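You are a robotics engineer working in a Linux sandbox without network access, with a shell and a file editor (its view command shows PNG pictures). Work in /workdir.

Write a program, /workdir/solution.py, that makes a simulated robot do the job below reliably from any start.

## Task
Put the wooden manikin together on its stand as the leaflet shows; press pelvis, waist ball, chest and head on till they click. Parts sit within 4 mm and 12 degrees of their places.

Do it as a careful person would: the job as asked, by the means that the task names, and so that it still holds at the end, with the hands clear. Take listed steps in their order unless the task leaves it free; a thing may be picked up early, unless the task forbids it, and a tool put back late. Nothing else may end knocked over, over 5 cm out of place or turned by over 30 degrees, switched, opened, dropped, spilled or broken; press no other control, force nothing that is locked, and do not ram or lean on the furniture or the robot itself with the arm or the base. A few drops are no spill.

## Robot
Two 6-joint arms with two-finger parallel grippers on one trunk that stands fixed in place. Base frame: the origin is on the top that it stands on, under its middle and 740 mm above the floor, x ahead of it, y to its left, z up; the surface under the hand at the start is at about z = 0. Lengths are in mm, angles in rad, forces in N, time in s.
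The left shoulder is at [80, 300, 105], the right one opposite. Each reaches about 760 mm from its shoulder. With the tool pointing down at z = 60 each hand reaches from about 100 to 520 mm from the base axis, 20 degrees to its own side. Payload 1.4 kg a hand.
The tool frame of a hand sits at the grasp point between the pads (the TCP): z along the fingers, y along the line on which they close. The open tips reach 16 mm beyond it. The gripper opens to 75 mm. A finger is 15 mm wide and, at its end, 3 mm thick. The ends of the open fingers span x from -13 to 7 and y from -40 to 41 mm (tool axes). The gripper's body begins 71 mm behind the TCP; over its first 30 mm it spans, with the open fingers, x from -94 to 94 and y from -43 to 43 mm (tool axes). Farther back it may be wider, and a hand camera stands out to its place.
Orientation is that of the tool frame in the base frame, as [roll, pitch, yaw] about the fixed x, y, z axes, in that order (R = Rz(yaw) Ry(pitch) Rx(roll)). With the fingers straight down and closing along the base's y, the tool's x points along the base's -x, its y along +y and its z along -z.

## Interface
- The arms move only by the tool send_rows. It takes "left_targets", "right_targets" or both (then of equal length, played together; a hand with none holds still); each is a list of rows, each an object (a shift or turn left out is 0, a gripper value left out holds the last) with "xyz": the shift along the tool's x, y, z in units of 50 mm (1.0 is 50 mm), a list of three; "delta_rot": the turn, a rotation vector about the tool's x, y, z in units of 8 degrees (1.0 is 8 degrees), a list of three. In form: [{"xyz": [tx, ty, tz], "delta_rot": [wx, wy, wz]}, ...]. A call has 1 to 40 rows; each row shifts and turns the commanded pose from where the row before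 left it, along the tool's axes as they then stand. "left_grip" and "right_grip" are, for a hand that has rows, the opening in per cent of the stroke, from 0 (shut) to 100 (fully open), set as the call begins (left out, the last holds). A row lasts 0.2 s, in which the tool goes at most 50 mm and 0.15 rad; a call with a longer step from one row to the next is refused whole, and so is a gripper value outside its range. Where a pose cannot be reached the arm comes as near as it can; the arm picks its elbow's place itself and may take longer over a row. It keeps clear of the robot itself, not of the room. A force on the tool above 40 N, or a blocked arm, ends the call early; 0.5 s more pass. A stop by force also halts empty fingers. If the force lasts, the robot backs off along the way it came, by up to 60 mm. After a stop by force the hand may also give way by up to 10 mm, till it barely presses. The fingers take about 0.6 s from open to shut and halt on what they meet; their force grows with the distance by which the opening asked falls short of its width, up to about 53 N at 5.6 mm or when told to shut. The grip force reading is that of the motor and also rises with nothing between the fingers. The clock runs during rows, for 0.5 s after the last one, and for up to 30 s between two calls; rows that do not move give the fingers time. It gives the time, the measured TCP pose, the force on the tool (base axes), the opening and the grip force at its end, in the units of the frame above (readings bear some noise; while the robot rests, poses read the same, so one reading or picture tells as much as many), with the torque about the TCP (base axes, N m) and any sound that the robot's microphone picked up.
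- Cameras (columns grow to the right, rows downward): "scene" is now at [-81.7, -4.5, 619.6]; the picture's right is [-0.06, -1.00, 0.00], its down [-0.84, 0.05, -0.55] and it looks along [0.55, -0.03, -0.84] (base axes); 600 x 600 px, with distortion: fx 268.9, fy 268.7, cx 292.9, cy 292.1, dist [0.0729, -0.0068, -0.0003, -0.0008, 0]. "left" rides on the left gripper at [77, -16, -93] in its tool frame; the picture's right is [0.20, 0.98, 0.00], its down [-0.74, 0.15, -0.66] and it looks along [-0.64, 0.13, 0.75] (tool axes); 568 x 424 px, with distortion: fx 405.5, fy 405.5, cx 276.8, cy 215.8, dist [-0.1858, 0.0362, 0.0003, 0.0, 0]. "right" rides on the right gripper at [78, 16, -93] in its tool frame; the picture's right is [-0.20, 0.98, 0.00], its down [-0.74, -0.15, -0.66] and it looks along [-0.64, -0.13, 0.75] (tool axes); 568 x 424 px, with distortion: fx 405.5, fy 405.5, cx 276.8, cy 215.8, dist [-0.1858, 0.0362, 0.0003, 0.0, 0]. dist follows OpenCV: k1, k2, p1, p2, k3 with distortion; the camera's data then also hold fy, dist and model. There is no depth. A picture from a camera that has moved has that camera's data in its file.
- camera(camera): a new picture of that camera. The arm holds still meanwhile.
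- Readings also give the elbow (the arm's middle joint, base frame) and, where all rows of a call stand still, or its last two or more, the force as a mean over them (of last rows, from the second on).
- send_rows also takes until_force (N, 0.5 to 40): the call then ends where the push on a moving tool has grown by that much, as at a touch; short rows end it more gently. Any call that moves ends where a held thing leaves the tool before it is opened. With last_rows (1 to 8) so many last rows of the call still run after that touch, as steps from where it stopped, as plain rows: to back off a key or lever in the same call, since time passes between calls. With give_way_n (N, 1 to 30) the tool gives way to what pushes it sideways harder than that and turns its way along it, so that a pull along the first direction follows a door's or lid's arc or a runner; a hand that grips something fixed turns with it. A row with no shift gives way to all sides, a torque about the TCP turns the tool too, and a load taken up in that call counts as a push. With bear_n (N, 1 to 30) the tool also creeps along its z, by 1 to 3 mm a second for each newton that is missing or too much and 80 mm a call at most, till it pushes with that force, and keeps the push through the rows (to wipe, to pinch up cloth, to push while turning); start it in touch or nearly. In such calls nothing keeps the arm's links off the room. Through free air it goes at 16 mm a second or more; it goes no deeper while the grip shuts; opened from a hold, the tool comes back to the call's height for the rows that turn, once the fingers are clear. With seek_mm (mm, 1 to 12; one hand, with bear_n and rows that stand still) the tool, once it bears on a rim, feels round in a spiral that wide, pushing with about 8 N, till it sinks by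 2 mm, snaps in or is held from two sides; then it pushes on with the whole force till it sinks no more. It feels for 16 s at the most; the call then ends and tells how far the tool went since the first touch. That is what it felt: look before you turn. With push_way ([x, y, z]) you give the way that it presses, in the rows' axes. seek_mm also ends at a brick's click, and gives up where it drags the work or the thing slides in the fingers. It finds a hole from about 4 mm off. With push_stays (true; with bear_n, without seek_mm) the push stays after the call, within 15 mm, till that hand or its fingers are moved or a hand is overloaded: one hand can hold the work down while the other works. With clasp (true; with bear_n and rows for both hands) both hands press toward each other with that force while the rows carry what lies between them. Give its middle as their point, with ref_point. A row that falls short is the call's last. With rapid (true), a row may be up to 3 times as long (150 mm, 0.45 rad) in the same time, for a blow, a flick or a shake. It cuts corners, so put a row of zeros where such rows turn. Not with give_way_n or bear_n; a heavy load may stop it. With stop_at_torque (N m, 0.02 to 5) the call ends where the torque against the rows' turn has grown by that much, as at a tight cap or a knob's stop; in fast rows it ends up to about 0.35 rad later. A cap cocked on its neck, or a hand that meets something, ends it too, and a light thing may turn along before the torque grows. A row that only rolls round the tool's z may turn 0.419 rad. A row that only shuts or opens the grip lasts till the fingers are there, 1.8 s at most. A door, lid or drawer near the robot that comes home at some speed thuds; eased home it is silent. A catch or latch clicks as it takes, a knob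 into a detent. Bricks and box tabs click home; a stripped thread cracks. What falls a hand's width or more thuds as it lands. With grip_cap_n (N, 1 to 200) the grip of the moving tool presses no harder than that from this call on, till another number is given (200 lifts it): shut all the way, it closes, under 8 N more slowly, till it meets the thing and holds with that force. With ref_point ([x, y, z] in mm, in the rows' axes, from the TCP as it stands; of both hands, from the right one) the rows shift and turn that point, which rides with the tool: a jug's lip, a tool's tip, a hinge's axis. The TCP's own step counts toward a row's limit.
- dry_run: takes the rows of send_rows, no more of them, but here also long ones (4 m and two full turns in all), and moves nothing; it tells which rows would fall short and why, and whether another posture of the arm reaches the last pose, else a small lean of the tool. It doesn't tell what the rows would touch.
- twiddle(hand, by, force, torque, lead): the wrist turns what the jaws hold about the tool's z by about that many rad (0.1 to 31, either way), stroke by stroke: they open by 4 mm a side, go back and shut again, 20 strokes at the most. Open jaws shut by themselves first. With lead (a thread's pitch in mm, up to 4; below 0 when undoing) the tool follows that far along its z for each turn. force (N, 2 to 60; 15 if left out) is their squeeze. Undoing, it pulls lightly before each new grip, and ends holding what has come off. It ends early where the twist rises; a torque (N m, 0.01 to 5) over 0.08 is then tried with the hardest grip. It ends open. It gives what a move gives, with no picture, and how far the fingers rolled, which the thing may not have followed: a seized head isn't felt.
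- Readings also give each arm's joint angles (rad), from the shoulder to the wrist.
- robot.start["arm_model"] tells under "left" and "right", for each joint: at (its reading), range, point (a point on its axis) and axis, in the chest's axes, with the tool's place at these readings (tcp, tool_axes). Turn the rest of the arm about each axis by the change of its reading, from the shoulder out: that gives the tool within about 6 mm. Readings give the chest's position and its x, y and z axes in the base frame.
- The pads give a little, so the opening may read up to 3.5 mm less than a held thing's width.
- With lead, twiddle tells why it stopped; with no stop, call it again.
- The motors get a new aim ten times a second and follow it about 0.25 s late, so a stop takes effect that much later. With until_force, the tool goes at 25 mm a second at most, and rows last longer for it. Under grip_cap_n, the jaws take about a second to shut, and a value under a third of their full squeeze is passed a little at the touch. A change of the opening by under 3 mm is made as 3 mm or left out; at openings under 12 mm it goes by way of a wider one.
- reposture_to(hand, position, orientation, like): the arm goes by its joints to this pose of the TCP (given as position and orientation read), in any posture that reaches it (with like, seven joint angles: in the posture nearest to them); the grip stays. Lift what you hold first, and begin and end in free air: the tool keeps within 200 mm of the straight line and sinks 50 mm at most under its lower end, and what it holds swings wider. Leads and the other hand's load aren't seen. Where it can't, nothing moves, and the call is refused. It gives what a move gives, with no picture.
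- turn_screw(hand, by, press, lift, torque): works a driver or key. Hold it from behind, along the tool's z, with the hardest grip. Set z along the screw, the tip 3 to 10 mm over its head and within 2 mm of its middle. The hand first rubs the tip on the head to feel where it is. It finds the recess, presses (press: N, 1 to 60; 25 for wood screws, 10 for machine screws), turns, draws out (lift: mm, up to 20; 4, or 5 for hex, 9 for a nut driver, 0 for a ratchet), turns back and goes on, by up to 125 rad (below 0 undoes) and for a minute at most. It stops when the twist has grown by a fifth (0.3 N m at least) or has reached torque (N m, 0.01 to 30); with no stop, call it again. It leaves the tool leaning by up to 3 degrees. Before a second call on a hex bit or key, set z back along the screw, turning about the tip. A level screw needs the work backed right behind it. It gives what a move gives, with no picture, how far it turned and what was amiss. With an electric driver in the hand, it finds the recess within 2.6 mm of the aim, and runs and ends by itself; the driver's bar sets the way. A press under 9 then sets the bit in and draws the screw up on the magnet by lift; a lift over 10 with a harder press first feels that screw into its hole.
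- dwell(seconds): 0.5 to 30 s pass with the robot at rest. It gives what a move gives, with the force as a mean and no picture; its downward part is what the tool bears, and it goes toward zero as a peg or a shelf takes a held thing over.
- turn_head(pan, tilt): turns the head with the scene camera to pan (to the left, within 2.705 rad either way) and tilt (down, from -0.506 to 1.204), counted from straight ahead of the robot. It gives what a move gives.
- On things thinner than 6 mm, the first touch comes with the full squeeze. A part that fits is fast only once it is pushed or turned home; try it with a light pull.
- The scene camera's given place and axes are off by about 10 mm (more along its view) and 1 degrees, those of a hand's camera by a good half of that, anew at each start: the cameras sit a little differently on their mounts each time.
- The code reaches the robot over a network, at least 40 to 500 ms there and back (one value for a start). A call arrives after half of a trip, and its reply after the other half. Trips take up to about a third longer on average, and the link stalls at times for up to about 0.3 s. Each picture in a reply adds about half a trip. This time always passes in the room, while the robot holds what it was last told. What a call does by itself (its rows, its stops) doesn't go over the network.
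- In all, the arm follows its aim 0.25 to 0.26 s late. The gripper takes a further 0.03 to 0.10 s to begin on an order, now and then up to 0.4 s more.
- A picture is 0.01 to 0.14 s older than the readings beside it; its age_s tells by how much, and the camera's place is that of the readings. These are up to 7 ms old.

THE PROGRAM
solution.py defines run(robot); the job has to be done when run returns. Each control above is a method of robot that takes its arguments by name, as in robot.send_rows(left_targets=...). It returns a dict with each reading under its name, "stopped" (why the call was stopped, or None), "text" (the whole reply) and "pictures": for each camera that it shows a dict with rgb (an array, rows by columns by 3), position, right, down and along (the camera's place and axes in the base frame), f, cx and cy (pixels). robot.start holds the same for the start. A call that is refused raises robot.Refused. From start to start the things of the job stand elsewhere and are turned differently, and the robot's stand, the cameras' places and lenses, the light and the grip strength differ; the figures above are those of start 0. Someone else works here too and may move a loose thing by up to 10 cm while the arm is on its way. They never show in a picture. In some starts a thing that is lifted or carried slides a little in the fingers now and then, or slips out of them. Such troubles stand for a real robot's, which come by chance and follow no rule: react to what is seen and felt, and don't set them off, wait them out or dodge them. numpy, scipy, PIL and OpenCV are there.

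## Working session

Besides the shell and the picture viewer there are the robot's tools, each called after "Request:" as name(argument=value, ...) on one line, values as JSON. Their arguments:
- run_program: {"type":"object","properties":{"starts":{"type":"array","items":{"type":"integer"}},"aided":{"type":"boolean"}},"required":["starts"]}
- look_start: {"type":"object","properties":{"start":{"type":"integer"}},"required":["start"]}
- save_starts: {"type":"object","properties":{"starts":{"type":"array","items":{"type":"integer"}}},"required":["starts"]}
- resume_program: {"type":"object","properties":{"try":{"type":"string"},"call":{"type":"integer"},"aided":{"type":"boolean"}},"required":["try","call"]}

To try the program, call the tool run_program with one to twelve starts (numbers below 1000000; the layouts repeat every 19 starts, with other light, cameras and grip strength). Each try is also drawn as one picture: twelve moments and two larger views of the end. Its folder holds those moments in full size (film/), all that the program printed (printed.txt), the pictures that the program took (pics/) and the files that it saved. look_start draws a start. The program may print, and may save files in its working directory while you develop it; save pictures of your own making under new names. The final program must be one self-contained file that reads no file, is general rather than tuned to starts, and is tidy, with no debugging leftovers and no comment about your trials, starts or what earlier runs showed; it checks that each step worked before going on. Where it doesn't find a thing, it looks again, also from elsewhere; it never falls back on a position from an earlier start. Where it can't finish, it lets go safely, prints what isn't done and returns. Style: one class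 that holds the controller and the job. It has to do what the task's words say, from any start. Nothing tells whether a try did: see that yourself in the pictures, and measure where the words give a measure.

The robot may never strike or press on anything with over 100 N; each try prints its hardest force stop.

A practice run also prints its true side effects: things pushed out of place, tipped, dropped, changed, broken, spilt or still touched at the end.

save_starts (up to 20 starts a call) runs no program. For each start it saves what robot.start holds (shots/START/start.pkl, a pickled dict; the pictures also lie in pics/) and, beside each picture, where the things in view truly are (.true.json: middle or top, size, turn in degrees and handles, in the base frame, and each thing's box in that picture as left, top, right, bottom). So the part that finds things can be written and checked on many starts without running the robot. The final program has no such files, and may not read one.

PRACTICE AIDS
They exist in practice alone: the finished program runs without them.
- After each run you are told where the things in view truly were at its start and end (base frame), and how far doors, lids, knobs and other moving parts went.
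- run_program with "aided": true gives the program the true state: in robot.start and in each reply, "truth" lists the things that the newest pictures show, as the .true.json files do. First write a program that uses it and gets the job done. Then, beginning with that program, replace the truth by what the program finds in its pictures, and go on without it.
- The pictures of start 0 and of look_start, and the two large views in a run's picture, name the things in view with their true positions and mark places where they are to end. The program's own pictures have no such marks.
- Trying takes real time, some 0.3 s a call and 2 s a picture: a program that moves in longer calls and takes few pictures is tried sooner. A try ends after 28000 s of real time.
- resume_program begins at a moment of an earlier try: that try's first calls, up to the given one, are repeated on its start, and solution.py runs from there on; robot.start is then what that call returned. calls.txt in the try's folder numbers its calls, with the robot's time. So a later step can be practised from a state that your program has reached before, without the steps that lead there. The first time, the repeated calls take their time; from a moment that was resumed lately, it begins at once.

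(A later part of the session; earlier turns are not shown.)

Request:
run_program(starts=[0], aided=true)

```text
start 0: the program ran to its end; ended at 14 s after 20 calls; force stops 0; side effects: none; picture: runs/003_start0/film.png
truly, at the start (base frame, mm): manikin foot middle [224.0, 218.0, 25.0], turned 157.0 degrees; manikin shin middle [381.0, 49.0, 44.0], turned -43.0 degrees; manikin thigh middle [231.0, 35.0, 46.0], turned -99.0 degrees; manikin foot middle [468.0, 127.0, 25.0], turned -140.0 degrees; manikin shin middle [215.0, 95.0, 44.0], turned -165.0 degrees; manikin thigh middle [221.0, -139.0, 46.0], turned 63.0 degrees; manikin arm middle [425.0, 211.0, 88.0], turned 90.0 degrees; manikin arm middle [425.0, -281.0, 88.0], turned -90.0 degrees; manikin pelvis middle [148.0, -69.0, 21.0], turned -13.0 degrees; manikin waist ball middle [307.0, -177.0, 26.0], turned -152.0 degrees; manikin chest middle [440.0, -23.0, 27.0], turned 173.0 degrees; manikin head middle [196.0, -292.0, 17.0], turned -118.0 degrees; folded orange t-shirt middle [335.0, 432.0, 31.0], turned -89.0 degrees; folded orange t-shirt middle [343.0, 437.0, 10.0], turned -91.0 degrees; blue towel middle [329.0, -541.0, 27.0], its own corners [[376.0, -579.0, 7.0], [429.0, -474.0, 9.0], [271.0, -449.0, 7.0], [244.0, -633.0, 50.0]], 24% lying open; white tray middle [370.0, -540.0, 13.0], turned -90.0 degrees
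truly, at the end (base frame, mm): manikin foot middle [224.0, 218.0, 25.0], turned 157.0 degrees; manikin shin middle [381.0, 49.0, 44.0], turned -43.0 degrees; manikin thigh middle [231.0, 35.0, 46.0], turned -99.0 degrees; manikin foot middle [468.0, 127.0, 25.0], turned -140.0 degrees; manikin shin middle [215.0, 95.0, 44.0], turned -165.0 degrees; manikin thigh middle [221.0, -139.0, 46.0], turned 63.0 degrees; manikin arm middle [425.0, 211.0, 88.0], turned 90.0 degrees; manikin arm middle [425.0, -281.0, 88.0], turned -90.0 degrees; manikin pelvis middle [148.0, -69.0, 21.0], turned -13.0 degrees; manikin waist ball middle [307.0, -177.0, 26.0], turned -152.0 degrees; manikin chest middle [440.0, -23.0, 27.0], turned 173.0 degrees; manikin head middle [196.0, -292.0, 17.0], turned -118.0 degrees; blue towel middle [329.0, -541.0, 27.0], its own corners [[376.0, -579.0, 7.0], [429.0, -474.0, 9.0], [271.0, -449.0, 7.0], [244.0, -633.0, 50.0]], 24% lying open; manikin stand middle [335.0, -40.0, 94.0], turned -90.0 degrees; manikin kit board middle [460.0, -40.0, 72.0], turned -90.0 degrees; white tray middle [370.0, -540.0, 13.0], turned -90.0 degrees
thigh', 'centre': [221.0, -139.0, 46.0], 'size': [26.0, 26.0, 73.0], 'yaw': 63.0, 'tilt': 0, 'foot_top_z': [9.0, 82.0]}, {'name': 'manikin arm', 'centre': [425.0, 211.0, 88.0], 'size': [47.0, 19.0, 130.0], 'yaw': 90.0, 'tilt': 3, 'foot_top_z': [22.0, 154.0]}, {'name': 'manikin arm', 'centre': [425.0, -281.0, 88.0], 'size': [47.0, 19.0, 130.0], 'yaw': -90.0, 'tilt': 3, 'foot_top_z': [22.0, 154.0]}, {'name': 'manikin pelvis', 'centre': [148.0, -69.0, 21.0], 'size': [62.0, 38.0, 41.0], 'yaw': -13.0, 'tilt': 0, 'foot_top_z': [0.0, 41.0]}, {'name': 'manikin waist ball', 'centre': [307.0, -177.0, 26.0], 'size': [30.0, 30.0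, 33.0], 'yaw': -152.0, 'tilt': 0, 'foot_top_z': [9.0, 42.0]}, {'name': 'manikin chest', 'centre': [440.0, -23.0, 27.0], 'size': [62.0, 38.0, 63.0], 'yaw': 173.0, 'tilt': 85, 'foot_top_z': [3.0, 52.0]}, {'name': 'manikin head', 'centre': [196.0, -292.0, 17.0], 'size': [32.0, 32.0, 48.0], 'yaw': -118.0, 'tilt': 97, 'foot_top_z': [-9.0, 42.0]}, {'name': 'blue towel', 'centre': [329.0, -541.0, 27.0], 'corners': [[244.0, -633.0, 50.0], [411.0, -596.0, 11.0], [429.0, -474.0, 9.0], [271.0, -449.0, 7.0]], 'top_z': 74.0, 'own_corners': [[376.0, -579.0, 7.0], [429.0, -474.0, 9.0], [271.0, -449.0, 7.0], [244.0, -633.0, 50.0]], 'lies_open': 0.24}, {'name': 'manikin stand', 'centre': [335.0, -40.0, 94.0], 'size': [120.0, 120.0, 169.0], 'yaw': -90.0, 'tilt': 0, 'foot_top_z': [9.0, 178.0]}, {'name': 'manikin kit board', 'centre': [460.0, -40.0, 72.0], 'size': [620.0, 500.0, 144.0], 'yaw': -90.0, 'tilt': 0, 'foot_top_z': [0.0, 144.0]}, {'name': 'white tray', 'centre': [370.0, -540.0, 13.0], 'size': [220.0, 290.0, 25.0], 'yaw': -90.0, 'tilt': 0, 'foot_top_z': [0.0, 25.0]}], 'pictures': {}}
t: 14.4
left_position: [407.2, 122.4, 226.2]
left_orientation: [3.14, 0.36, 3.14]
left_force: [0.6, -0.3, 0.2]
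left_mean force: [1.02, -0.95, 0.57]
left_moment: [0.01, -0.03, 0.0]
left_finger_gap: 75.0
left_grip_force: 0.0
left_joint angles: [0.494, 0.436, 0.0, 0.864, 1.522, 1.74, 0.466]
left_elbow: [176.1, 237.0, 344.0]
right_position: [307.6, -296.1, 124.7]
right_orientation: [3.135, -0.017, -3.14]
right_force: [-0.1, 1.1, 0.0]
right_mean force: [-0.11, 0.0, -0.25]
right_moment: [0.0, 0.04, 0.02]
right_finger_gap: 75.0
right_grip_force: 0.1
right_joint angles: [0.009, 0.089, 0.0, 1.737, 1.333, 1.562, 0.009]
right_elbow: [103.0, -300.1, 368.2]
chest position: [-0.1, -0.2, 105.0]
chest axes: [[1.0, 0.0, 0.0], [0.0, 1.0, 0.0], [0.0, 0.0, 1.0]]
head pan, tilt: [-0.058, 0.993]
```

```bash
cd /workdir; ls -R runs/003_start0; cut -c1-900 runs/003_start0/printed.txt; cat runs/003_start0/calls.txt
```

```text
runs/003_start0:
calls.txt
film
film.png
pics
printed.txt
solution.py

runs/003_start0/film:
00_0s.png
01_0s.png
02_5s.png
03_5s.png
04_5s.png
05_5s.png
06_11s.png
07_11s.png
08_11s.png
09_11s.png
10_14s.png
11_14s.png

runs/003_start0/pics:
000_left.json
000_left.png
000_right.json
000_right.png
000_scene.json
000_scene.png
008_left.json
008_left.png
010_left.json
010_left.png
012_left.json
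012_left.png
014_left.json
014_left.png
017_left.json
017_left.png
019_left.json
019_left.png
['shots', 'solution.py', 'tmp', 'pics', 'start0', 'runs']
dict_keys(['stopped', 'text', 't', 'left_position', 'left_orientation', 'left_force', 'left_moment', 'left_finger_gap', 'left_grip_force', 'left_joint angles', 'left_elbow', 'right_position', 'right_orientation', 'right_force', 'right_moment', 'right_finger_gap', 'right_grip_force', 'right_joint angles', 'right_elbow', 'chest position', 'chest axes', 'head pan, tilt', 'truth', 'pictures', 'arm_model'])
go left [330, 290, 250] -> [377.4 295.  153.3] [-0.49  1.49 -0.08] None [0.1, 0.0, -1.4] [0.01, 0.386, 0.0, 1.255, 1.527, 1.562, 0.009] [] 0.71 1.0
t: 1.0
left_position: [377.4, 295.0, 153.3]
left_orientation: [-3.133, -0.026, 3.14]
left_force: [0.1, 0.0, -1.4]
left_moment: [0.0, -0.05, -0.02]
left_finger_gap: 75.0
left_grip_force: 0.1
left_joint angles: [0.01, 0.386, 0.0, 1.255, 1.527, 1.562, 0.009]
left_elbow: [179.1, 299.0, 350.0]
left hand out of reach, approached as far as the arm can: row 2 (row 2: joint 4 at its end (1 is at the shoulder); short by 18.0 mm and 0.0 rad)
right_position: [307.6, -296.1, 124.7]
right_orientation: [3.135, -0.017, -3.14]
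right_force: [1.0, 0.5, -0.6]
right_moment: [-0.03, -0.01, 0.01]
right_finger_gap: 75.0
right_grip_force: 0.1
right_joint angles: [0.009, 0.089, 0.0, 1.737, 1.333, 1.562, 0.009]
right_elbow: [103.0, -300.1, 368.2]
left joints allow a turn about the tool's z of: [2.094, -2.094]
chest position: [-0.1, -0.2, 105.0]
chest axes: [[1.0, 0.0, 0.0], [0.0, 1.0, 0.0], [0.0, 0.0, 1.0]]
head pan, tilt: [-0.058, 0.993]
dict_keys(['stopped', 'text', 't', 'left_position', 'left_orientation', 'left_force', 'left_moment', 'left_finger_gap', 'left_grip_force', 'left_joint angles', 'left_elbow', 'left hand out of reach, approached as far as the arm can', 'right_position', 'right_orientation', 'right_force', 'right_moment', 'right_finger_gap', 'right_grip_force', 'right_joint angles', 'right_elbow', "left joints allow a turn about the tool's z of", 'chest position', 'chest axes', 'head pan, tilt', 'truth', 'pictures'])
[377.5, 295.0, 153.2] [-3.133, -0.026, 3.14] 1.8
[377.5, 295.0, 153.2] [-3.133, -0.026, 3.14] 2.8
[377.5, 295.0, 153.2] [-3.133, -0.026, 3.14] 3.5
go left [330, 290, 250] -> [376.4 294.7 155.8] [-0.49  1.32 -0.09] None [1.6, 0.9, -0.9] [0.01, 0.379, 0.0, 1.255, 1.531, 1.562, 0.009] [] 0.55 4.3
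go left [330, 290, 250] -> [374.5 294.8 158. ] [-0.49  1.03 -0.09] None [2.6, -0.7, 1.6] [0.01, 0.365, 0.0, 1.262, 1.531, 1.562, 0.009] [] 0.57 5.1
taken dict_keys(['stopped', 'text', 'taken', 'truth', 'pictures']) 0.6163859367370605
go left [400, 60, 260] -> [391.7  62.6 257.7] [-0.33 -0.6  -0.28] None [-7.4, 7.4, -8.4] [0.691, 0.45, 0.0, 0.735, 1.525, 1.895, 0.616] [] 1.71 7.6
go left [440, 60, 220] -> [441.7  61.1 222.1] [0.97 0.21 0.47] None [-8.1, 4.9, -7.4] [0.623, 0.606, 0.0, 0.648, 1.463, 1.881, 0.559] [] 0.93 8.9
go left [440, -100, 240] -> [443.1  44.4 224. ] [ 0.18 -0.08  0.42] None [7.4, -4.9, 5.4] [0.649, 0.707, 0.0, 0.461, 1.545, 1.885, 0.586] [] 0.64 9.8
go left [480, -120, 215] -> [442.2  42.7 219.8] [  0.48 -19.68   0.26] None [-3.6, 4.1, -5.5] [0.654, 0.707, 0.0, 0.478, 1.538, 1.885, 0.59] [] 0.65 10.8
go left [480, 40, 200] -> [442.4  42.7 218.9] [  0.34 -19.51   0.31] None [-0.9, 0.3, -1.3] [0.651, 0.702, 0.0, 0.49, 1.531, 1.88, 0.59] [] 0.68 11.8
go left [330, 290, 250] -> [407.2 122.4 226.2] [  0.07 -20.63  -0.07] None [0.6, -0.6, 0.1] [0.496, 0.436, 0.0, 0.864, 1.522, 1.74, 0.466] [] 1.04 13.3
{'stopped': None, 'text': 'every row is in reach', 'every row is in reach': '', 'truth': [{'name': 'manikin foot', 'centre': [224.0, 218.0, 25.0], 'size': [19.0, 44.0, 31.0], 'yaw': 157.0, 'tilt': 0, 'foot_top_z': [9.0, 40.0]}, {'name': 'manikin shin', 'centre': [381.0, 49.0, 44.0], 'size': [21.0, 21.0, 69.0], 'yaw': -43.0, 'tilt': 0, 'foot_top_z': [9.0, 78.0]}, {'name': 'manikin thigh', 'centre': [231.0, 35.0, 46.0], 'size': [26.0, 26.0, 73.0], 'yaw': -99.0, 'tilt': 0, 'foot_top_z': [9.0, 82.0]}, {'name': 'manikin foot', 'centre': [468.0, 127.0, 25.0], 'size': [19.0, 44.0, 31.0], 'yaw': -140.0, 'tilt': 0, 'foot_top_z': [9.0, 40.0]}, {'name': 'manikin shin',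 'centre': [215.0, 95.0, 44.0], 'size': [21.0, 21.0, 69.0], 'yaw': -165.0, 'tilt': 0, 'foot_top_z': [9.0, 78.0]}, {'name': 'manikin thigh', 'centre': [221.0, -139.0, 46.0], 'size': [26.0, 26.0, 73.0], 'yaw': 63.0, 'tilt': 0, 'foot_top
t: 14.4
left_position: [407.2, 122.4, 226.2]
left_orientation: [3.14, 0.36, 3.14]
left_force: [0.6, -0.3, 0.2]
left_mean force: [1.02, -0.95, 0.57]
left_moment: [0.01, -0.03, 0.0]
left_finger_gap: 75.0
left_grip_force: 0.0
left_joint angles: [0.494, 0.436, 0.0, 0.864, 1.522, 1.74, 0.466]
left_elbow: [176.1, 237.0, 344.0]
right_position: [307.6, -296.1, 124.7]
right_orientation: [3.135, -0.017, -3.14]
right_force: [-0.1, 1.1, 0.0]
right_mean force: [-0.11, 0.0, -0.25]
right_moment: [0.0, 0.04, 0.02]
right_finger_gap: 75.0
right_grip_force: 0.1
right_joint angles: [0.009, 0.089, 0.0, 1.737, 1.333, 1.562, 0.009]
right_elbow: [103.0, -300.1, 368.2]
chest position: [-0.1, -0.2, 105.0]
chest axes: [[1.0, 0.0, 0.0], [0.0, 1.0, 0.0], [0.0, 0.0, 1.0]]
head pan, tilt: [-0.058, 0.993]
1 1.0 s send_rows
2 1.8 s send_rows
3 2.8 s send_rows
4 3.5 s send_rows
5 4.3 s send_rows
6 5.1 s send_rows
7 5.2 s camera
8 7.6 s send_rows
9 7.7 s camera
10 8.9 s send_rows
11 9.0 s camera
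12 9.8 s send_rows
13 9.9 s camera
14 10.8 s send_rows
15 10.8 s camera
16 11.8 s send_rows
17 11.9 s camera
18 13.3 s send_rows
19 13.4 s dry_run
20 14.4 s dwell
```

View /workdir/runs/003_start0/film.png

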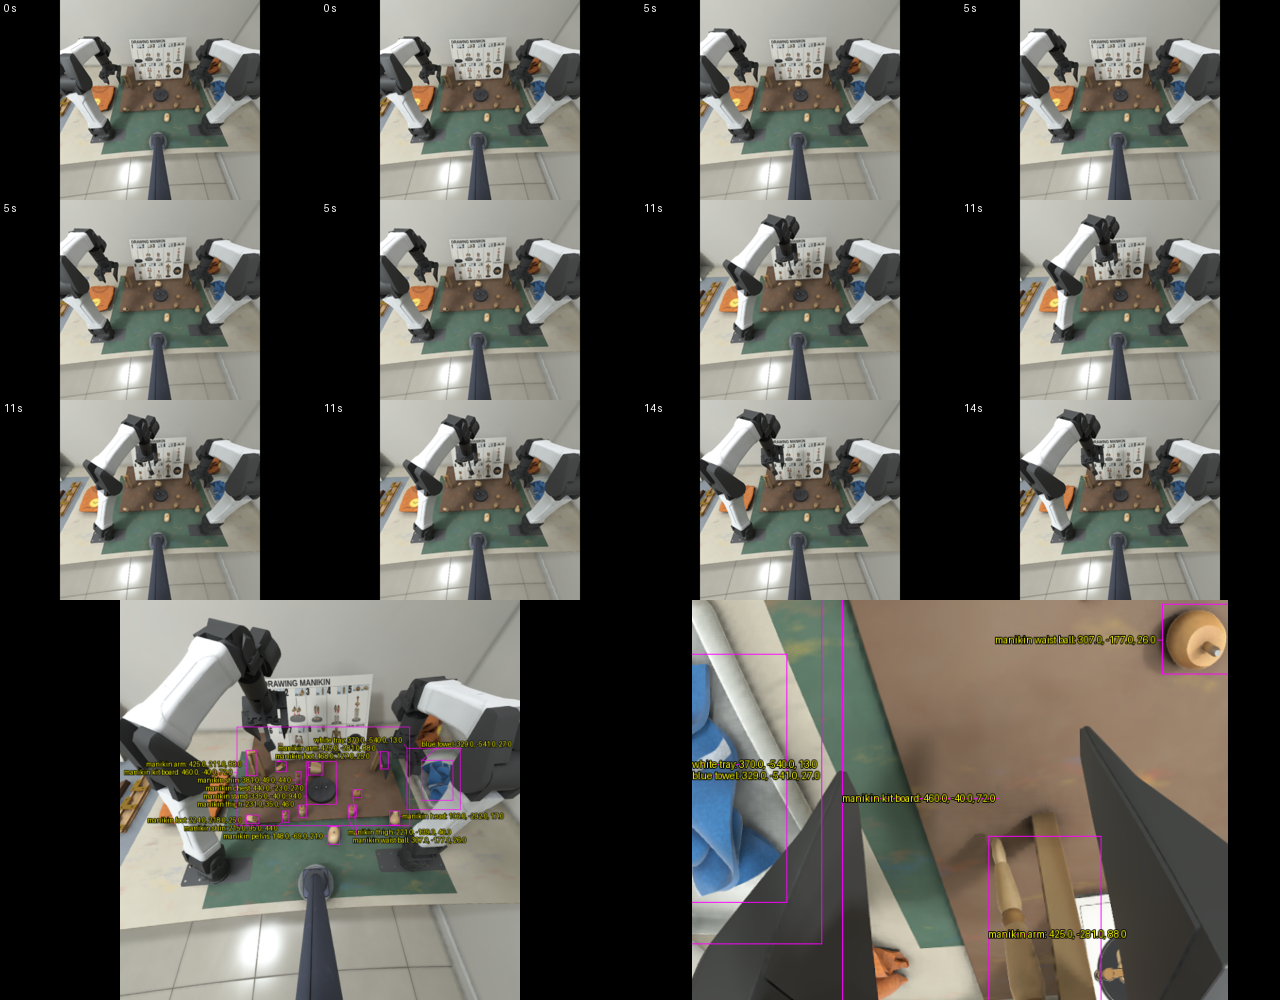

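```bash
cd /workdir; cat > tmp/mont.py <<'EOF'
import sys,cv2,numpy as np
out=sys.argv[1]; cols=int(sys.argv[2]); sc=float(sys.argv[3]); fs=sys.argv[4:]
ims=[]
for f in fs:
    im=cv2.imread(f); im=cv2.resize(im,None,fx=sc,fy=sc,interpolation=cv2.INTER_CUBIC if sc>1 else cv2.INTER_AREA)
    cv2.putText(im,f.split('/')[-1][:-4],(3,14),0,0.5,(0,255,255),1); ims.append(im)
H=max(i.shape[0] for i in ims);W=max(i.shape[1] for i in ims)
rows=(len(ims)+cols-1)//cols
M=np.zeros((rows*H,cols*W,3),np.uint8)
for k,i in enumerate(ims): M[k//cols*H:k//cols*H+i.shape[0],k%cols*W:k%cols*W+i.shape[1]]=i
cv2.imwrite(out,M)
EOF
python3 tmp/mont.py tmp/a.png 2 1.3 runs/003_start0/pics/0{08,10,12,19}_left.png; cat runs/003_start0/pics/012_left.json
```

```text
{"position": [329.3, 43.4, 264.3], "right": [-0.1841, 0.9792, -0.0856], "down": [0.3121, 0.1408, 0.9396], "along": [0.932, 0.1463, -0.3316], "f": 405.5, "cx": 276.8, "cy": 215.8, "fy": 405.5, "dist": [-0.1858, 0.0362, 0.0003, 0.0, 0], "model": "radial", "age_s": 0.039}
```

View /workdir/tmp/a.png

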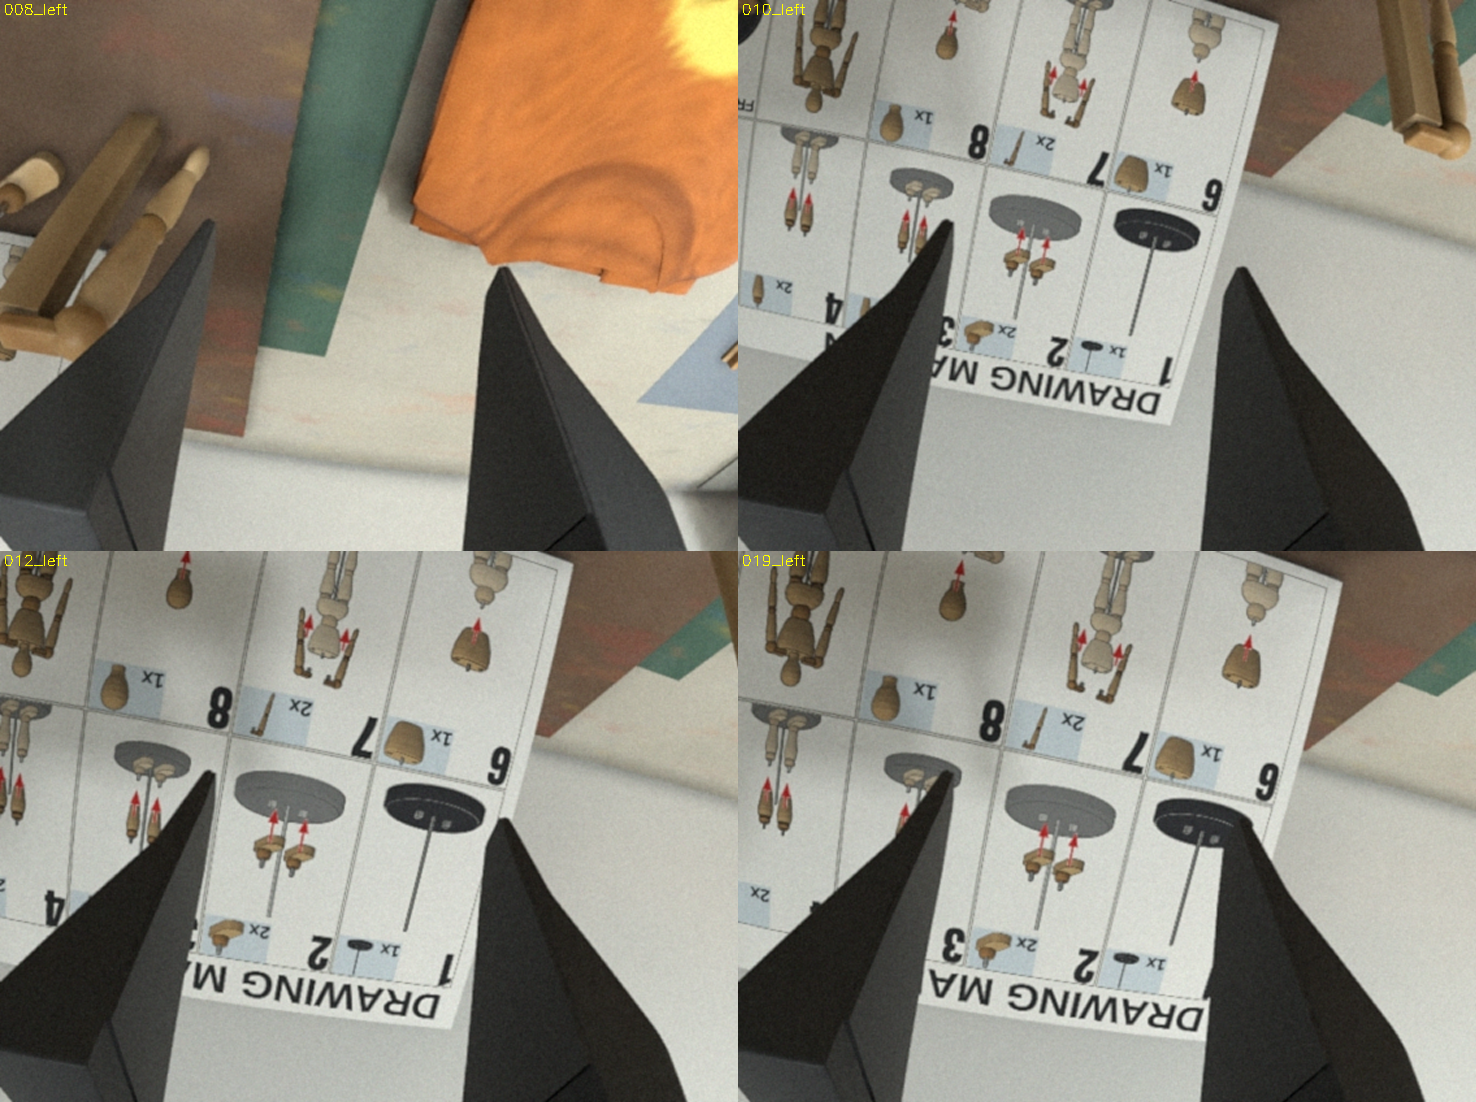

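```bash
mkdir -p /workdir/dev; cd /workdir; cat > dev/kin.py <<'EOF'
import numpy as np
from scipy.spatial.transform import Rotation as Rot
def rv(v): return Rot.from_rotvec(v).as_matrix()
def Rx(a): c,s=np.cos(a),np.sin(a); return np.array([[1,0,0],[0,c,-s],[0,s,c]])
def Ry(a): c,s=np.cos(a),np.sin(a); return np.array([[c,0,s],[0,1,0],[-s,0,c]])
def Rz(a): c,s=np.cos(a),np.sin(a); return np.array([[c,-s,0],[s,c,0],[0,0,1]])
def T(R=None,p=None):
    M=np.eye(4)
    if R is not None: M[:3,:3]=R
    if p is not None: M[:3,3]=p
    return M
def inv(M):
    return T(M[:3,:3].T,-M[:3,:3].T@M[:3,3])
DOWN=np.diag([-1.,1,-1])
def ori(yaw,pitch,roll=0):
    return Rz(np.radians(yaw))@Ry(-np.radians(pitch))@DOWN@Rz(np.radians(roll))
def poe(model,q7):
    M=np.eye(4)
    for a,p,ax,q in zip(model['at'],model['point'],model['axis'],q7):
        ax=np.array(ax,float)
        if not ax.any(): continue
        R=rv(ax/np.linalg.norm(ax)*(q-a)); p=np.array(p)
        M=M@T(R,p-R@p)
    return M@T(np.array(model['tool_axes']).T,model['tcp'])
LO=np.array([-2.583,-1.536,0.035,-1.536,0.035,-2.059]); HI=np.array([3.019,2.059,3.054,1.536,3.107,2.059])
class Arm:
    L1=264.0; L2=252.25; B2=0.2401; L3=74.0; L4=166.2; OFF=44.0; S=20.0
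    def __init__(s,side):
        s.sg=1 if side=='left' else -1
        s.base=np.array([60.,300*s.sg,105])
    def frames(s,q):
        R1=Rz(-s.sg*q[0]); p1=s.base+R1@[s.S,0,0]
        R2=R1@Ry(q[1]); p2=p1+R2@[0,0,s.L1]
        R3=R2@Ry(q[2]); p3=p2+R3@[-s.L2*np.sin(s.B2),0,s.L2*np.cos(s.B2)]
        R4=R3@Ry(q[3]); p4=p3+R4@[0,0,s.L3]
        R5=R4@Rx(-s.sg*(q[4]-np.pi/2))
        R6=R5@Rz(-s.sg*q[5]); p6=p4+R6@[s.OFF,0,s.L4]
        return [(R1,s.base),(R2,p1),(R3,p2),(R4,p3),(R5,p4),(R6,p6)]
    def fk(s,q): return T(*s.frames(q)[-1])
    def ik(s,M):
        R=M[:3,:3]; z=R[:,2]
        w=M[:3,3]-R@[s.OFF,0,s.L4]-s.base
        az=np.arctan2(w[1],w[0]); R1=Rz(az); zl=R1.T@z
        pit=np.arctan2(zl[0],zl[2])
        if pit<-np.pi/2+0.8: pit+=2*np.pi
        q5=np.arcsin(np.clip(-zl[1],-1,1))
        r=np.hypot(w[0],w[1])-s.S-s.L3*np.sin(pit); h=w[2]-s.L3*np.cos(pit)
        c=(r*r+h*h-s.L1**2-s.L2**2)/(2*s.L1*s.L2)
        if abs(c)>1: return None
        e=np.arccos(c)
        q2=np.arctan2(r,h)-np.arctan2(s.L2*np.sin(e),s.L1+s.L2*np.cos(e))
        q3=e+s.B2
        R5=R1@Ry(pit)@Rx(q5); Q=R5.T@R
        return np.array([-s.sg*az,q2,q3,pit-q2-q3,np.pi/2-s.sg*q5,-s.sg*np.arctan2(Q[1,0],Q[0,0])])
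    def margin(s,M):
        q=s.ik(M)
        if q is None: return -1
        return min((q-LO).min(),(HI-q).min(),q[2]-s.B2-0.2)
def q6(q7): return np.delete(np.array(q7,float),2)
if __name__=='__main__':
    import pickle
    np.set_printoptions(precision=3,suppress=True)
    from scipy.optimize import least_squares
    ms=[pickle.load(open(f'/workdir/shots/{s}/start.pkl','rb'))['arm_model'] for s in range(19)]
    for side in ['left','right']:
        m=ms[0][side]; A=Arm(side)
        for k in range(4):
            q=np.array(m['at'])+np.random.randn(7)*0.4*(k>0)
            M=poe(m,q); M[2,3]+=105; M2=A.fk(q6(q))
            print(M[:3,3]-M2[:3,3],np.abs(M[:3,:3]-M2[:3,:3]).max(),A.ik(M2)-q6(q))
    A=Arm('left')
    print(A.fk(q6([0.691, 0.45, 0.0, 0.735, 1.525, 1.895, 0.616]))[:3,3],[391.7,62.6,257.7])
EOF
python3 dev/kin.py
```

```text
[-0.018 -0.057  0.012] 0.00015188522636423035 [ 0. -0.  0. -0.  0.  0.]
[-0.073 -0.039  0.071] 0.00020027175119269325 [ 0. -0.  0. -0. -0.  0.]
[-0.03  -0.067  0.03 ] 0.0001806668133144118 [-0. -0.  0. -0.  0.  0.]
[-0.009 -0.047  0.021] 0.0001095436674241057 [ 0. -0.  0. -0.  0.  0.]
[0.016 0.049 0.001] 0.00015102678675193363 [ 0.  0.  0. -0.  0.  0.]
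[-0.075 -0.006 -0.003] 0.00014987845149791457 [-0. -0.  0. -0.  0. -0.]
[-0.051  0.084  0.044] 9.958780384494714e-05 [ 0. -0.  0.  0. -0.  0.]
[0.055 0.034 0.013] 0.0001362118513071886 [-0.  0. -0. -0.  0. -0.]
[391.937  62.914 257.804] [391.7, 62.6, 257.7]
```

```bash
cd /workdir; cat > dev/drv.py <<'EOF'
import numpy as np, time, pickle, cv2
from kin import *
np.set_printoptions(precision=2,suppress=True,linewidth=200)
def pose(r,h):
    return T(Rot.from_euler('xyz',r[h+'_orientation']).as_matrix(),r[h+'_position'])
def camT(p): 
    R=np.array([p['right'],p['down'],p['along']]).T
    u,_,v=np.linalg.svd(R)
    return T(u@v,p['position'])
def rows_of(Ms):
    rows=[]
    for a,b in zip(Ms[:-1],Ms[1:]):
        d=inv(a)@b
        rows.append({'xyz':list(d[:3,3]/50),'delta_rot':list(Rot.from_matrix(d[:3,:3]).as_rotvec()/np.radians(8))})
    return rows
class Drv:
    def __init__(s,robot):
        s.robot=robot; s.r=robot.start; s.arm={h:Arm(h) for h in ['left','right']}
        s.cmd={h:pose(s.r,h) for h in s.arm}
        s.log=[]; s.truth={}
        s.note(s.r)
        s.tc={}
        for h in s.arm:
            if h in s.r['pictures']: s.tc[h]=inv(pose(s.r,h))@camT(s.r['pictures'][h])
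    def note(s,r):
        if 'truth' in r: s.truth=r['truth']
    def send(s,**k):
        s.r=s.robot.send_rows(**k); s.note(s.r); return s.r
    def pose(s,h): return pose(s.r,h)
    def q(s,h): return q6(s.r[h+'_joint angles'])
    def jmove(s,h,M,v=30,w=0.12,start=None,**k):
        A=s.arm[h]; M0=s.cmd[h] if start is None else start; q0=A.ik(M0); q1=A.ik(M)
        assert A.margin(M)>0,(q1,M)
        for n in range(1,200):
            Ms=[M0]+[A.fk(q0+(q1-q0)*(i+1)/n) for i in range(n)]
            rows=rows_of(Ms)
            if max(np.linalg.norm(r['xyz']) for r in rows)*50<v and max(np.linalg.norm(r['delta_rot']) for r in rows)*np.radians(8)<w: break
        for i in range(0,len(rows),40): s.send(**{h+'_targets':rows[i:i+40]},**k)
        s.cmd[h]=M; s.rep(h,'jmove')
    def lmove(s,h,M,v=20,w=0.1,hold=0,**k):
        M0=s.cmd[h]; d=Rot.from_matrix(M0[:3,:3].T@M[:3,:3]).as_rotvec()
        n=int(max(1,np.ceil(np.linalg.norm(M[:3,3]-M0[:3,3])/v),np.ceil(np.linalg.norm(d)/w)))
        Ms=[T(M0[:3,:3]@rv(d*i/n),M0[:3,3]+(M[:3,3]-M0[:3,3])*i/n) for i in range(n+1)]
        rows=rows_of(Ms)+[{}]*hold
        for i in range(0,len(rows),40): s.send(**{h+'_targets':rows[i:i+40]},**k)
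        s.cmd[h]=M; s.rep(h,'lmove')
    def grip(s,h,g,n=4,**k):
        s.send(**{h+'_targets':[{}]*n,h+'_grip':g},**k); s.rep(h,'grip')
    def rep(s,h,tag):
        M=s.pose(h); C=s.cmd[h]
        extra=[l for l in s.r['text'].split('\n') if not any(l.startswith(a) for a in ['left_','right_','t:','chest','head pan','left joints','right joints','truth'])]
        print(f"{tag} {h} t={s.r['t']} cmd",C[:3,3],'err',M[:3,3]-C[:3,3],np.degrees(Rot.from_matrix(M[:3,:3]@C[:3,:3].T).as_rotvec()),'F',s.r[h+'_force'],'gap',s.r[h+'_finger_gap'],s.r[h+'_grip_force'],s.r['stopped'] or '',extra or '')
    def pic(s,c,tag=''):
        r=s.robot.camera(camera=c); s.note(r); p=r['pictures'][c]
        s.log.append(dict(p,cam=c,tag=tag,r={k:v for k,v in s.r.items() if k not in('pictures','truth','arm_model')},truth=r.get('truth'),cmd={h:s.cmd[h].copy() for h in s.cmd}))
        return p
    def save(s): pickle.dump(s.log,open('log.pkl','wb'))
    def view(s,h,target,R,dist,px=(0,0)):
        d=s.tc[h][:3,:3]@np.array([px[0],px[1],1.]); d/=np.linalg.norm(d)
        return T(R,np.array(target)-R@(s.tc[h][:3,3]+d*dist))
    def az(s,h,p):
        b=s.arm[h].base; return np.degrees(np.arctan2(p[1]-b[1],p[0]-b[0]))
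EOF
cat > solution.py <<'EOF'
import sys; sys.path.insert(0,'/workdir/dev')
from drv import *
def run(robot):
    d=Drv(robot); h='left'
    print(d.tc)
    d.jmove(h,T(ori(-20,15),[300,200,180]))
    for i in range(8):
        d.lmove(h,T(p=[0,0.5,0])@d.cmd[h])
    for i in range(8):
        d.lmove(h,T(p=[0,-0.5,0])@d.cmd[h])
    for i in range(6):
        d.lmove(h,T(p=[1,0,0])@d.cmd[h])
    for i in range(6):
        d.lmove(h,T(p=[-1,0,0])@d.cmd[h])
    for i in range(6):
        d.lmove(h,T(p=[0,0,1])@d.cmd[h])
    for i in range(6):
        d.lmove(h,T(p=[0,0,-1])@d.cmd[h])
    for i in range(3): d.lmove(h,d.cmd[h],hold=5)
    def look(h,t,pit,dist,px=(0,-0.25),dy=0,up=True):
        M=d.view(h,t,ori(d.az(h,t)+dy,pit),dist,px)
        print(M[:3,3],d.arm[h].margin(M))
        if d.arm[h].margin(M)<0: return
        d.jmove(h,M); d.pic(h,str(t))
    look(h,[224,218,25],0,170)
    look(h,[224,218,25],0,125)
    look(h,[224,218,25],0,170)
    look(h,[215,95,50],0,200)
    look(h,[231,35,50],0,190)
    look(h,[381,49,50],0,190)
    look(h,[335,-40,30],0,220)
    look(h,[335,-40,90],15,230)
    look(h,[335,-40,160],30,150)
    look(h,[381,49,50],0,220)
    d.jmove(h,T(ori(-10,15),[300,200,180]))
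    look(h,[425,200,140],25,150)
    look(h,[425,200,90],25,220)
    d.jmove(h,T(ori(0,15),[300,300,200]))
    h='right'
    d.jmove(h,T(ori(0,15),[280,-280,180]))
    look(h,[307,-177,26],0,150)
    look(h,[307,-177,26],0,220)
    look(h,[335,-40,30],0,180)
    look(h,[335,-40,30],0,220)
    look(h,[221,-139,50],0,220)
    look(h,[148,-69,30],-10,180)
    look(h,[196,-292,17],-10,200)
    d.save()
EOF
```

```text
(no output)
```

Request:
run_program(starts=[0])

```text
start 0: the program ran to its end; ended at 70 s after 79 calls; force stops 0; side effects: none; picture: runs/004_start0/film.png
truly, at the start (base frame, mm): manikin foot middle [224.0, 218.0, 25.0], turned 157.0 degrees; manikin shin middle [381.0, 49.0, 44.0], turned -43.0 degrees; manikin thigh middle [231.0, 35.0, 46.0], turned -99.0 degrees; manikin foot middle [468.0, 127.0, 25.0], turned -140.0 degrees; manikin shin middle [215.0, 95.0, 44.0], turned -165.0 degrees; manikin thigh middle [221.0, -139.0, 46.0], turned 63.0 degrees; manikin arm middle [425.0, 211.0, 88.0], turned 90.0 degrees; manikin arm middle [425.0, -281.0, 88.0], turned -90.0 degrees; manikin pelvis middle [148.0, -69.0, 21.0], turned -13.0 degrees; manikin waist ball middle [307.0, -177.0, 26.0], turned -152.0 degrees; manikin chest middle [440.0, -23.0, 27.0], turned 173.0 degrees; manikin head middle [196.0, -292.0, 17.0], turned -118.0 degrees; folded orange t-shirt middle [335.0, 432.0, 31.0], turned -89.0 degrees; folded orange t-shirt middle [343.0, 437.0, 10.0], turned -91.0 degrees; blue towel middle [329.0, -541.0, 27.0], its own corners [[376.0, -579.0, 7.0], [429.0, -474.0, 9.0], [271.0, -449.0, 7.0], [244.0, -633.0, 50.0]], 24% lying open; white tray middle [370.0, -540.0, 13.0], turned -90.0 degrees
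truly, at the end (base frame, mm): manikin foot middle [224.0, 218.0, 25.0], turned 157.0 degrees; manikin shin middle [381.0, 49.0, 44.0], turned -43.0 degrees; manikin thigh middle [231.0, 35.0, 46.0], turned -99.0 degrees; manikin foot middle [468.0, 127.0, 25.0], turned -140.0 degrees; manikin shin middle [215.0, 95.0, 44.0], turned -165.0 degrees; manikin thigh middle [221.0, -139.0, 46.0], turned 63.0 degrees; manikin arm middle [425.0, 211.0, 88.0], turned 90.0 degrees; manikin arm middle [425.0, -281.0, 88.0], turned -90.0 degrees; manikin pelvis middle [148.0, -69.0, 21.0], turned -13.0 degrees; manikin waist ball middle [307.0, -177.0, 26.0], turned -152.0 degrees; manikin chest middle [440.0, -23.0, 27.0], turned 173.0 degrees; manikin head middle [196.0, -292.0, 17.0], turned -118.0 degrees; folded orange t-shirt middle [335.0, 432.0, 31.0], turned -89.0 degrees; folded orange t-shirt middle [343.0, 437.0, 10.0], turned -91.0 degrees; manikin stand middle [309.0, -52.0, 94.0], turned -118.0 degrees; blue towel middle [329.0, -541.0, 27.0], its own corners [[376.0, -579.0, 7.0], [429.0, -474.0, 9.0], [271.0, -449.0, 7.0], [244.0, -633.0, 50.0]], 24% lying open
1  
[225.53  41.19 126.5 ] 0.1662753699203523
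jmove left t=46.1 cmd [225.53  41.19 126.5 ] err [0.57 2.61 2.2 ] [-0.11  0.17  0.47] F [-3.1, 4.2, -2.5] gap 75.0 0.1  
[373.8   53.06 126.5 ] -0.07297931688284631
[318.41 -25.78 133.24] -0.27958825698295886
[297.22  -1.01 191.62] 0.10686073392231576
jmove left t=47.6 cmd [297.22  -1.01 191.62] err [-0.82  3.01  2.08] [-0.27  0.04  0.07] F [-5.7, 7.1, -6.5] gap 75.0 0.0  
[329.23 -29.09 200.16] 0.42998536828881995
jmove left t=48.9 cmd [329.23 -29.09 200.16] err [-2.33 -0.81 -1.36] [0.14 0.6  0.02] F [0.7, -0.4, 1.2] gap 75.0 0.0  
[361.64  59.13 153.24] -0.1608901756598642
jmove left t=51.4 cmd [300. 200. 180.] err [ 2.8 -1.5  1.1] [-0.36  0.05 -0.33] F [6.1, -4.6, 4.0] gap 75.0 0.0  
[417.37 204.55 181.07] 0.43555893376674515
jmove left t=52.8 cmd [417.37 204.55 181.07] err [-0.27  2.05 -0.87] [0.13 0.16 0.14] F [-8.5, 0.7, -4.9] gap 75.0 0.2  
[363.09 212.87 174.48] 0.4735138666611445
jmove left t=54.0 cmd [363.09 212.87 174.48] err [ 3.01  2.43 -0.68] [0.04 0.07 0.11] F [8.8, -0.1, 4.1] gap 75.0 0.1  
jmove left t=55.5 cmd [300. 300. 200.] err [ 0.2 -0.2 -2.5] [0.14 0.22 0.07] F [2.0, -0.4, -0.2] gap 75.0 0.0  
jmove right t=56.7 cmd [ 280. -280.  180.] err [-1.5  0.1 -2.1] [ 0.37  0.33 -0.11] F [-0.8, -2.6, -0.1] gap 75.0 0.0  
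[ 317.69 -175.3    65.26] 0.42757939752386576
jmove right t=58.5 cmd [ 317.69 -175.3    65.26] err [-0.29 -1.2  -1.36] [-0.18 -0.09 -0.37] F [-1.3, -1.3, 0.2] gap 75.0 0.0  
[ 286.96 -183.39  127.63] 0.20449288107048913
jmove right t=59.8 cmd [ 286.96 -183.39  127.63] err [ 0.24 -3.21 -1.73] [-0.26  0.06 -0.08] F [3.4, 0.5, -1.6] gap 75.0 0.1  
[333.14 -42.41  95.99] 0.15679319913507506
jmove right t=62.1 cmd [333.14 -42.41  95.99] err [  2.96 -17.19  14.61] [-2.22 -0.28 -0.25] F [-5.9, -12.8, 0.5] gap 74.5 0.0  
[317.69 -51.95 131.63] 0.05243117087634119
jmove right t=63.2 cmd [317.69 -51.95 131.63] err [ 11.01 -14.15  -6.33] [-3.   -0.62 -0.47] F [3.3, -3.6, -2.8] gap 74.5 0.0  
[ 204.03 -151.43  151.63] 0.11158983840434633
jmove right t=65.1 cmd [ 204.03 -151.43  151.63] err [6.97 0.63 0.07] [-0.27 -1.4  -0.63] F [3.0, 0.6, 4.0] gap 75.0 0.1  
[151.47 -61.23  95.51] 0.16949357445422053
jmove right t=66.8 cmd [151.47 -61.23  95.51] err [-0.27 -0.37  2.39] [-0.11 -0.05 -0.28] F [-1.0, -4.0, -1.8] gap 75.0 0.1  
[ 198.75 -290.47  101.6 ] 0.16794106689113208
jmove right t=69.7 cmd [ 198.75 -290.47  101.6 ] err [ 1.05 -1.33 -0.8 ] [-0.22  0.36  0.26] F [6.1, 1.2, 2.6] gap 75.0 0.1
```

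```bash
cd /workdir; head -60 runs/004_start0/printed.txt; ls runs/004_start0/pics/*.png; python3 tmp/mont.py tmp/a.png 3 1 $(ls runs/004_start0/pics/*.png | grep -v 000_ | head -9); python3 tmp/mont.py tmp/b.png 3 1 $(ls runs/004_start0/pics/*.png | grep -v 000_ | tail -n +10)
```

```text
{'left': array([[  0.2 ,  -0.74,  -0.64,  76.19],
       [  0.98,   0.15,   0.13, -15.93],
       [  0.  ,  -0.66,   0.75, -92.88],
       [  0.  ,   0.  ,   0.  ,   1.  ]]), 'right': array([[ -0.2 ,  -0.74,  -0.64,  77.01],
       [  0.98,  -0.15,  -0.13,  17.07],
       [  0.  ,  -0.66,   0.75, -94.39],
       [  0.  ,   0.  ,   0.  ,   1.  ]])}
jmove left t=1.8 cmd [300. 200. 180.] err [ 0.8 -1.4 -0.6] [-0.21  0.49 -0.07] F [5.6, -1.9, 3.9] gap 75.0 0.1  
lmove left t=2.8 cmd [300.  200.5 180. ] err [ 0.9 -1.   0.3] [-0.22  0.31 -0.06] F [1.8, -0.9, 1.2] gap 75.0 0.0  
lmove left t=3.5 cmd [300. 201. 180.] err [ 1.1 -1.2  0.3] [-0.22  0.31  0.  ] F [0.5, -0.6, -0.7] gap 75.0 0.0  
lmove left t=4.3 cmd [300.  201.5 180. ] err [ 1.2 -1.2  0.3] [-0.22  0.31  0.  ] F [0.1, -0.9, -0.3] gap 75.0 0.1  
lmove left t=5.1 cmd [300. 202. 180.] err [ 1.3 -1.8  0.2] [-0.22  0.31  0.  ] F [1.5, -1.1, 0.6] gap 75.0 0.1  
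lmove left t=5.9 cmd [300.  202.5 180. ] err [ 1.3 -2.3  0.3] [-0.22  0.31  0.  ] F [0.4, -1.2, 0.1] gap 75.0 0.0  
lmove left t=6.7 cmd [300. 203. 180.] err [ 1.9 -1.8  0.1] [-0.22  0.31  0.12] F [0.9, -1.5, 1.3] gap 75.0 0.1  
lmove left t=7.5 cmd [300.  203.5 180. ] err [ 1.3 -1.1 -0.1] [-0.07  0.38  0.15] F [1.5, -1.1, 1.3] gap 75.0 0.0  
lmove left t=8.3 cmd [300. 204. 180.] err [ 0.4 -0.5 -0.7] [-0.07  0.38  0.15] F [0.9, -1.4, 1.8] gap 75.0 0.0  
lmove left t=9.1 cmd [300.  203.5 180. ] err [ 0.4  0.  -0.8] [-0.07  0.38  0.15] F [0.9, -0.8, 2.1] gap 75.0 0.1  
lmove left t=9.9 cmd [300. 203. 180.] err [ 0.3  0.3 -0.7] [-0.07  0.38  0.15] F [0.4, -0.7, -0.1] gap 75.0 0.0  
lmove left t=10.7 cmd [300.  202.5 180. ] err [ 0.1  0.7 -0.5] [-0.07  0.38  0.03] F [0.3, -0.4, -1.0] gap 75.0 0.0  
lmove left t=11.5 cmd [300. 202. 180.] err [0.3 0.9 0. ] [-0.13  0.22  0.15] F [1.9, -0.5, 1.2] gap 75.0 0.1  
lmove left t=12.3 cmd [300.  201.5 180. ] err [0.2 1.  0. ] [-0.13  0.22  0.03] F [0.1, 0.9, -0.3] gap 75.0 0.1  
lmove left t=13.1 cmd [300. 201. 180.] err [ 0.   0.5 -0.2] [-0.07  0.38  0.03] F [-0.9, 1.7, -1.6] gap 75.0 0.1  
lmove left t=13.8 cmd [300.  200.5 180. ] err [-0.1  1.1 -0.2] [-0.22  0.31  0.  ] F [0.5, 0.9, -0.4] gap 75.0 0.1  
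lmove left t=14.6 cmd [300. 200. 180.] err [ 0.2  1.4 -0.2] [-0.22  0.31  0.  ] F [0.1, 1.1, -0.5] gap 75.0 0.0  
lmove left t=15.6 cmd [301. 200. 180.] err [-0.3  0.8 -0.2] [-0.11  0.27  0.03] F [-3.5, 4.1, -5.2] gap 75.0 0.1  
lmove left t=16.4 cmd [302. 200. 180.] err [-1.3  0.6 -0.3] [-0.2   0.36  0.  ] F [-0.7, 0.7, 0.8] gap 75.0 0.2  
lmove left t=17.3 cmd [303. 200. 180.] err [-1.2  0.4  0.1] [-0.2   0.18  0.13] F [-0.3, 0.8, -0.8] gap 75.0 0.1  
lmove left t=18.1 cmd [304. 200. 180.] err [-1.5  0.1 -0.2] [-0.18  0.24  0.13] F [-2.2, 0.5, -2.4] gap 75.0 0.0  
lmove left t=18.9 cmd [305. 200. 180.] err [-0.7  0.   0.4] [-0.2   0.18  0.13] F [-1.8, 0.2, -0.7] gap 75.0 0.0  
lmove left t=19.7 cmd [306. 200. 180.] err [-1.7  0.   0.5] [-0.2   0.18  0.13] F [-1.2, -0.7, -0.4] gap 75.0 0.0  
lmove left t=20.5 cmd [305. 200. 180.] err [-0.8 -0.1  0.4] [-0.2   0.18  0.13] F [-1.5, 0.1, -1.5] gap 75.0 0.1  
lmove left t=21.2 cmd [304. 200. 180.] err [ 0.1 -0.3  0.5] [-0.2   0.18  0.02] F [-0.9, 0.4, 0.8] gap 75.0 0.2  
lmove left t=22.0 cmd [303. 200. 180.] err [ 0.7 -1.2  0.6] [-0.2   0.18  0.02] F [0.9, 0.0, 0.2] gap 75.0 0.0  
lmove left t=22.8 cmd [302. 200. 180.] err [ 0.9 -0.8  0.3] [-0.18  0.24  0.13] F [2.4, -0.9, 0.8] gap 75.0 0.0  
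lmove left t=23.6 cmd [301. 200. 180.] err [ 1.8 -0.7  0. ] [-0.18  0.24  0.13] F [1.1, -0.2, 0.8] gap 75.0 0.2  
lmove left t=24.5 cmd [300. 200. 180.] err [ 2.5 -0.5  0.8] [-0.24  0.08  0.13] F [1.7, -1.1, 0.9] gap 75.0 0.0  
lmove left t=25.2 cmd [300. 200. 181.] err [ 1.8 -0.6 -0.2] [-0.2   0.18  0.13] F [0.6, -0.2, 0.0] gap 75.0 0.0  
lmove left t=26.1 cmd [300. 200. 182.] err [ 0.7 -0.9 -1.1] [-0.23  0.44 -0.01] F [1.2, 0.3, -1.0] gap 75.0 0.1  
lmove left t=26.8 cmd [300. 200. 183.] err [ 0.7 -0.9 -2.1] [-0.23  0.44 -0.01] F [0.3, 0.9, -0.7] gap 75.0 0.2  
lmove left t=27.6 cmd [300. 200. 184.] err [ 0.2 -0.3 -1.3] [-0.21  0.49  0.1 ] F [0.2, 0.3, -1.6] gap 75.0 0.1  
lmove left t=28.4 cmd [300. 200. 185.] err [ 0.2 -0.5 -2.3] [-0.21  0.49  0.1 ] F [0.7, 0.9, -1.1] gap 75.0 0.1  
lmove left t=29.2 cmd [300. 200. 186.] err [ 0.  -0.5 -2.1] [-0.21  0.49 -0.01] F [-1.1, 1.3, -1.3] gap 75.0 0.1  
lmove left t=30.0 cmd [300. 200. 185.] err [ 0.1 -0.5 -1.1] [-0.21  0.49  0.1 ] F [0.8, 0.1, -0.1] gap 75.0 0.0  
lmove left t=30.8 cmd [300. 200. 184.] err [ 0.  -1.7 -0.1] [-0.23  0.44 -0.01] F [1.5, 0.1, 1.0] gap 75.0 0.0  
lmove left t=31.6 cmd [300. 200. 183.] err [-0.4 -1.  -0.7] [-0.21  0.49  0.1 ] F [2.1, -0.8, 0.2] gap 75.0 0.0  
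lmove left t=32.3 cmd [300. 200. 182.] err [-0.9 -1.2 -0.2] [-0.17  0.6  -0.01] F [0.8, 0.9, 1.6] gap 75.0 0.1  
lmove left t=33.1 cmd [300. 200. 181.] err [-0.3 -0.7 -0.5] [-0.21  0.49  0.1 ] F [0.8, -0.4, 1.5] gap 75.0 0.0  
lmove left t=33.9 cmd [300. 200. 180.] err [-0.6 -0.5 -0.8] [-0.22  0.62  0.2 ] F [2.5, -1.1, 2.3] gap 75.0 0.1  
lmove left t=35.7 cmd [300. 200. 180.] err [-0.6 -0.5 -0.8] [-0.22  0.62  0.2 ] F [1.0, -1.0, 0.5] gap 75.0 0.0  
lmove left t=37.5 cmd [300. 200. 180.] err [-0.6 -0.5 -0.8] [-0.22  0.62  0.2 ] F [1.6, -1.0, 1.3] gap 75.0 0.1  
lmove left t=39.3 cmd [300. 200. 180.] err [-0.6 -0.5 -0.8] [-0.22  0.62  0.2 ] F [1.6, -0.8, 1.0] gap 75.0 0.1  
[224.89 218.19  83.67] 0.3725167005618992
jmove left t=40.9 cmd [224.89 218.19  83.67] err [-1.19  0.61  1.23] [0.18 0.16 0.29] F [-3.1, 0.8, -1.3] gap 75.0 0.0  
[244.58 212.89  43.55] 0.5493436970024437
jmove left t=42.0 cmd [244.58 212.89  43.55] err [-0.78 -0.99  2.15] [ 0.13 -0.19  0.06] F [-1.4, 0.2, 2.0] gap 75.0 0.1  
[224.89 218.19  83.67] 0.3725167005618992
jmove left t=43.0 cmd [224.89 218.19  83.67] err [ 0.31  2.01 -0.57] [ 0.26  0.19 -0.05] F [2.6, -0.5, -1.5] gap 75.0 0.0  
[205.69 103.77 135.41] 0.17711054804020288
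jmove left t=44.8 cmd [205.69 103.77 135.41] err [-0.29  1.73  1.99] [-0.54 -0.15 -0.07] F [2.2, -2.6, 0.8] gap 75.0 0.1  
[225.53  41.19 126.5 ] 0.1662753699203523
runs/004_start0/pics/000_left.png
runs/004_start0/pics/000_right.png
runs/004_start0/pics/000_scene.png
runs/004_start0/pics/053_left.png
runs/004_start0/pics/055_left.png
runs/004_start0/pics/057_left.png
runs/004_start0/pics/060_left.png
runs/004_start0/pics/062_left.png
runs/004_start0/pics/064_left.png
runs/004_start0/pics/066_left.png
runs/004_start0/pics/070_left.png
runs/004_start0/pics/072_left.png
runs/004_start0/pics/077_right.png
runs/004_start0/pics/079_right.png
runs/004_start0/pics/082_right.png
runs/004_start0/pics/084_right.png
runs/004_start0/pics/086_right.png
runs/004_start0/pics/088_right.png
runs/004_start0/pics/091_right.png
```

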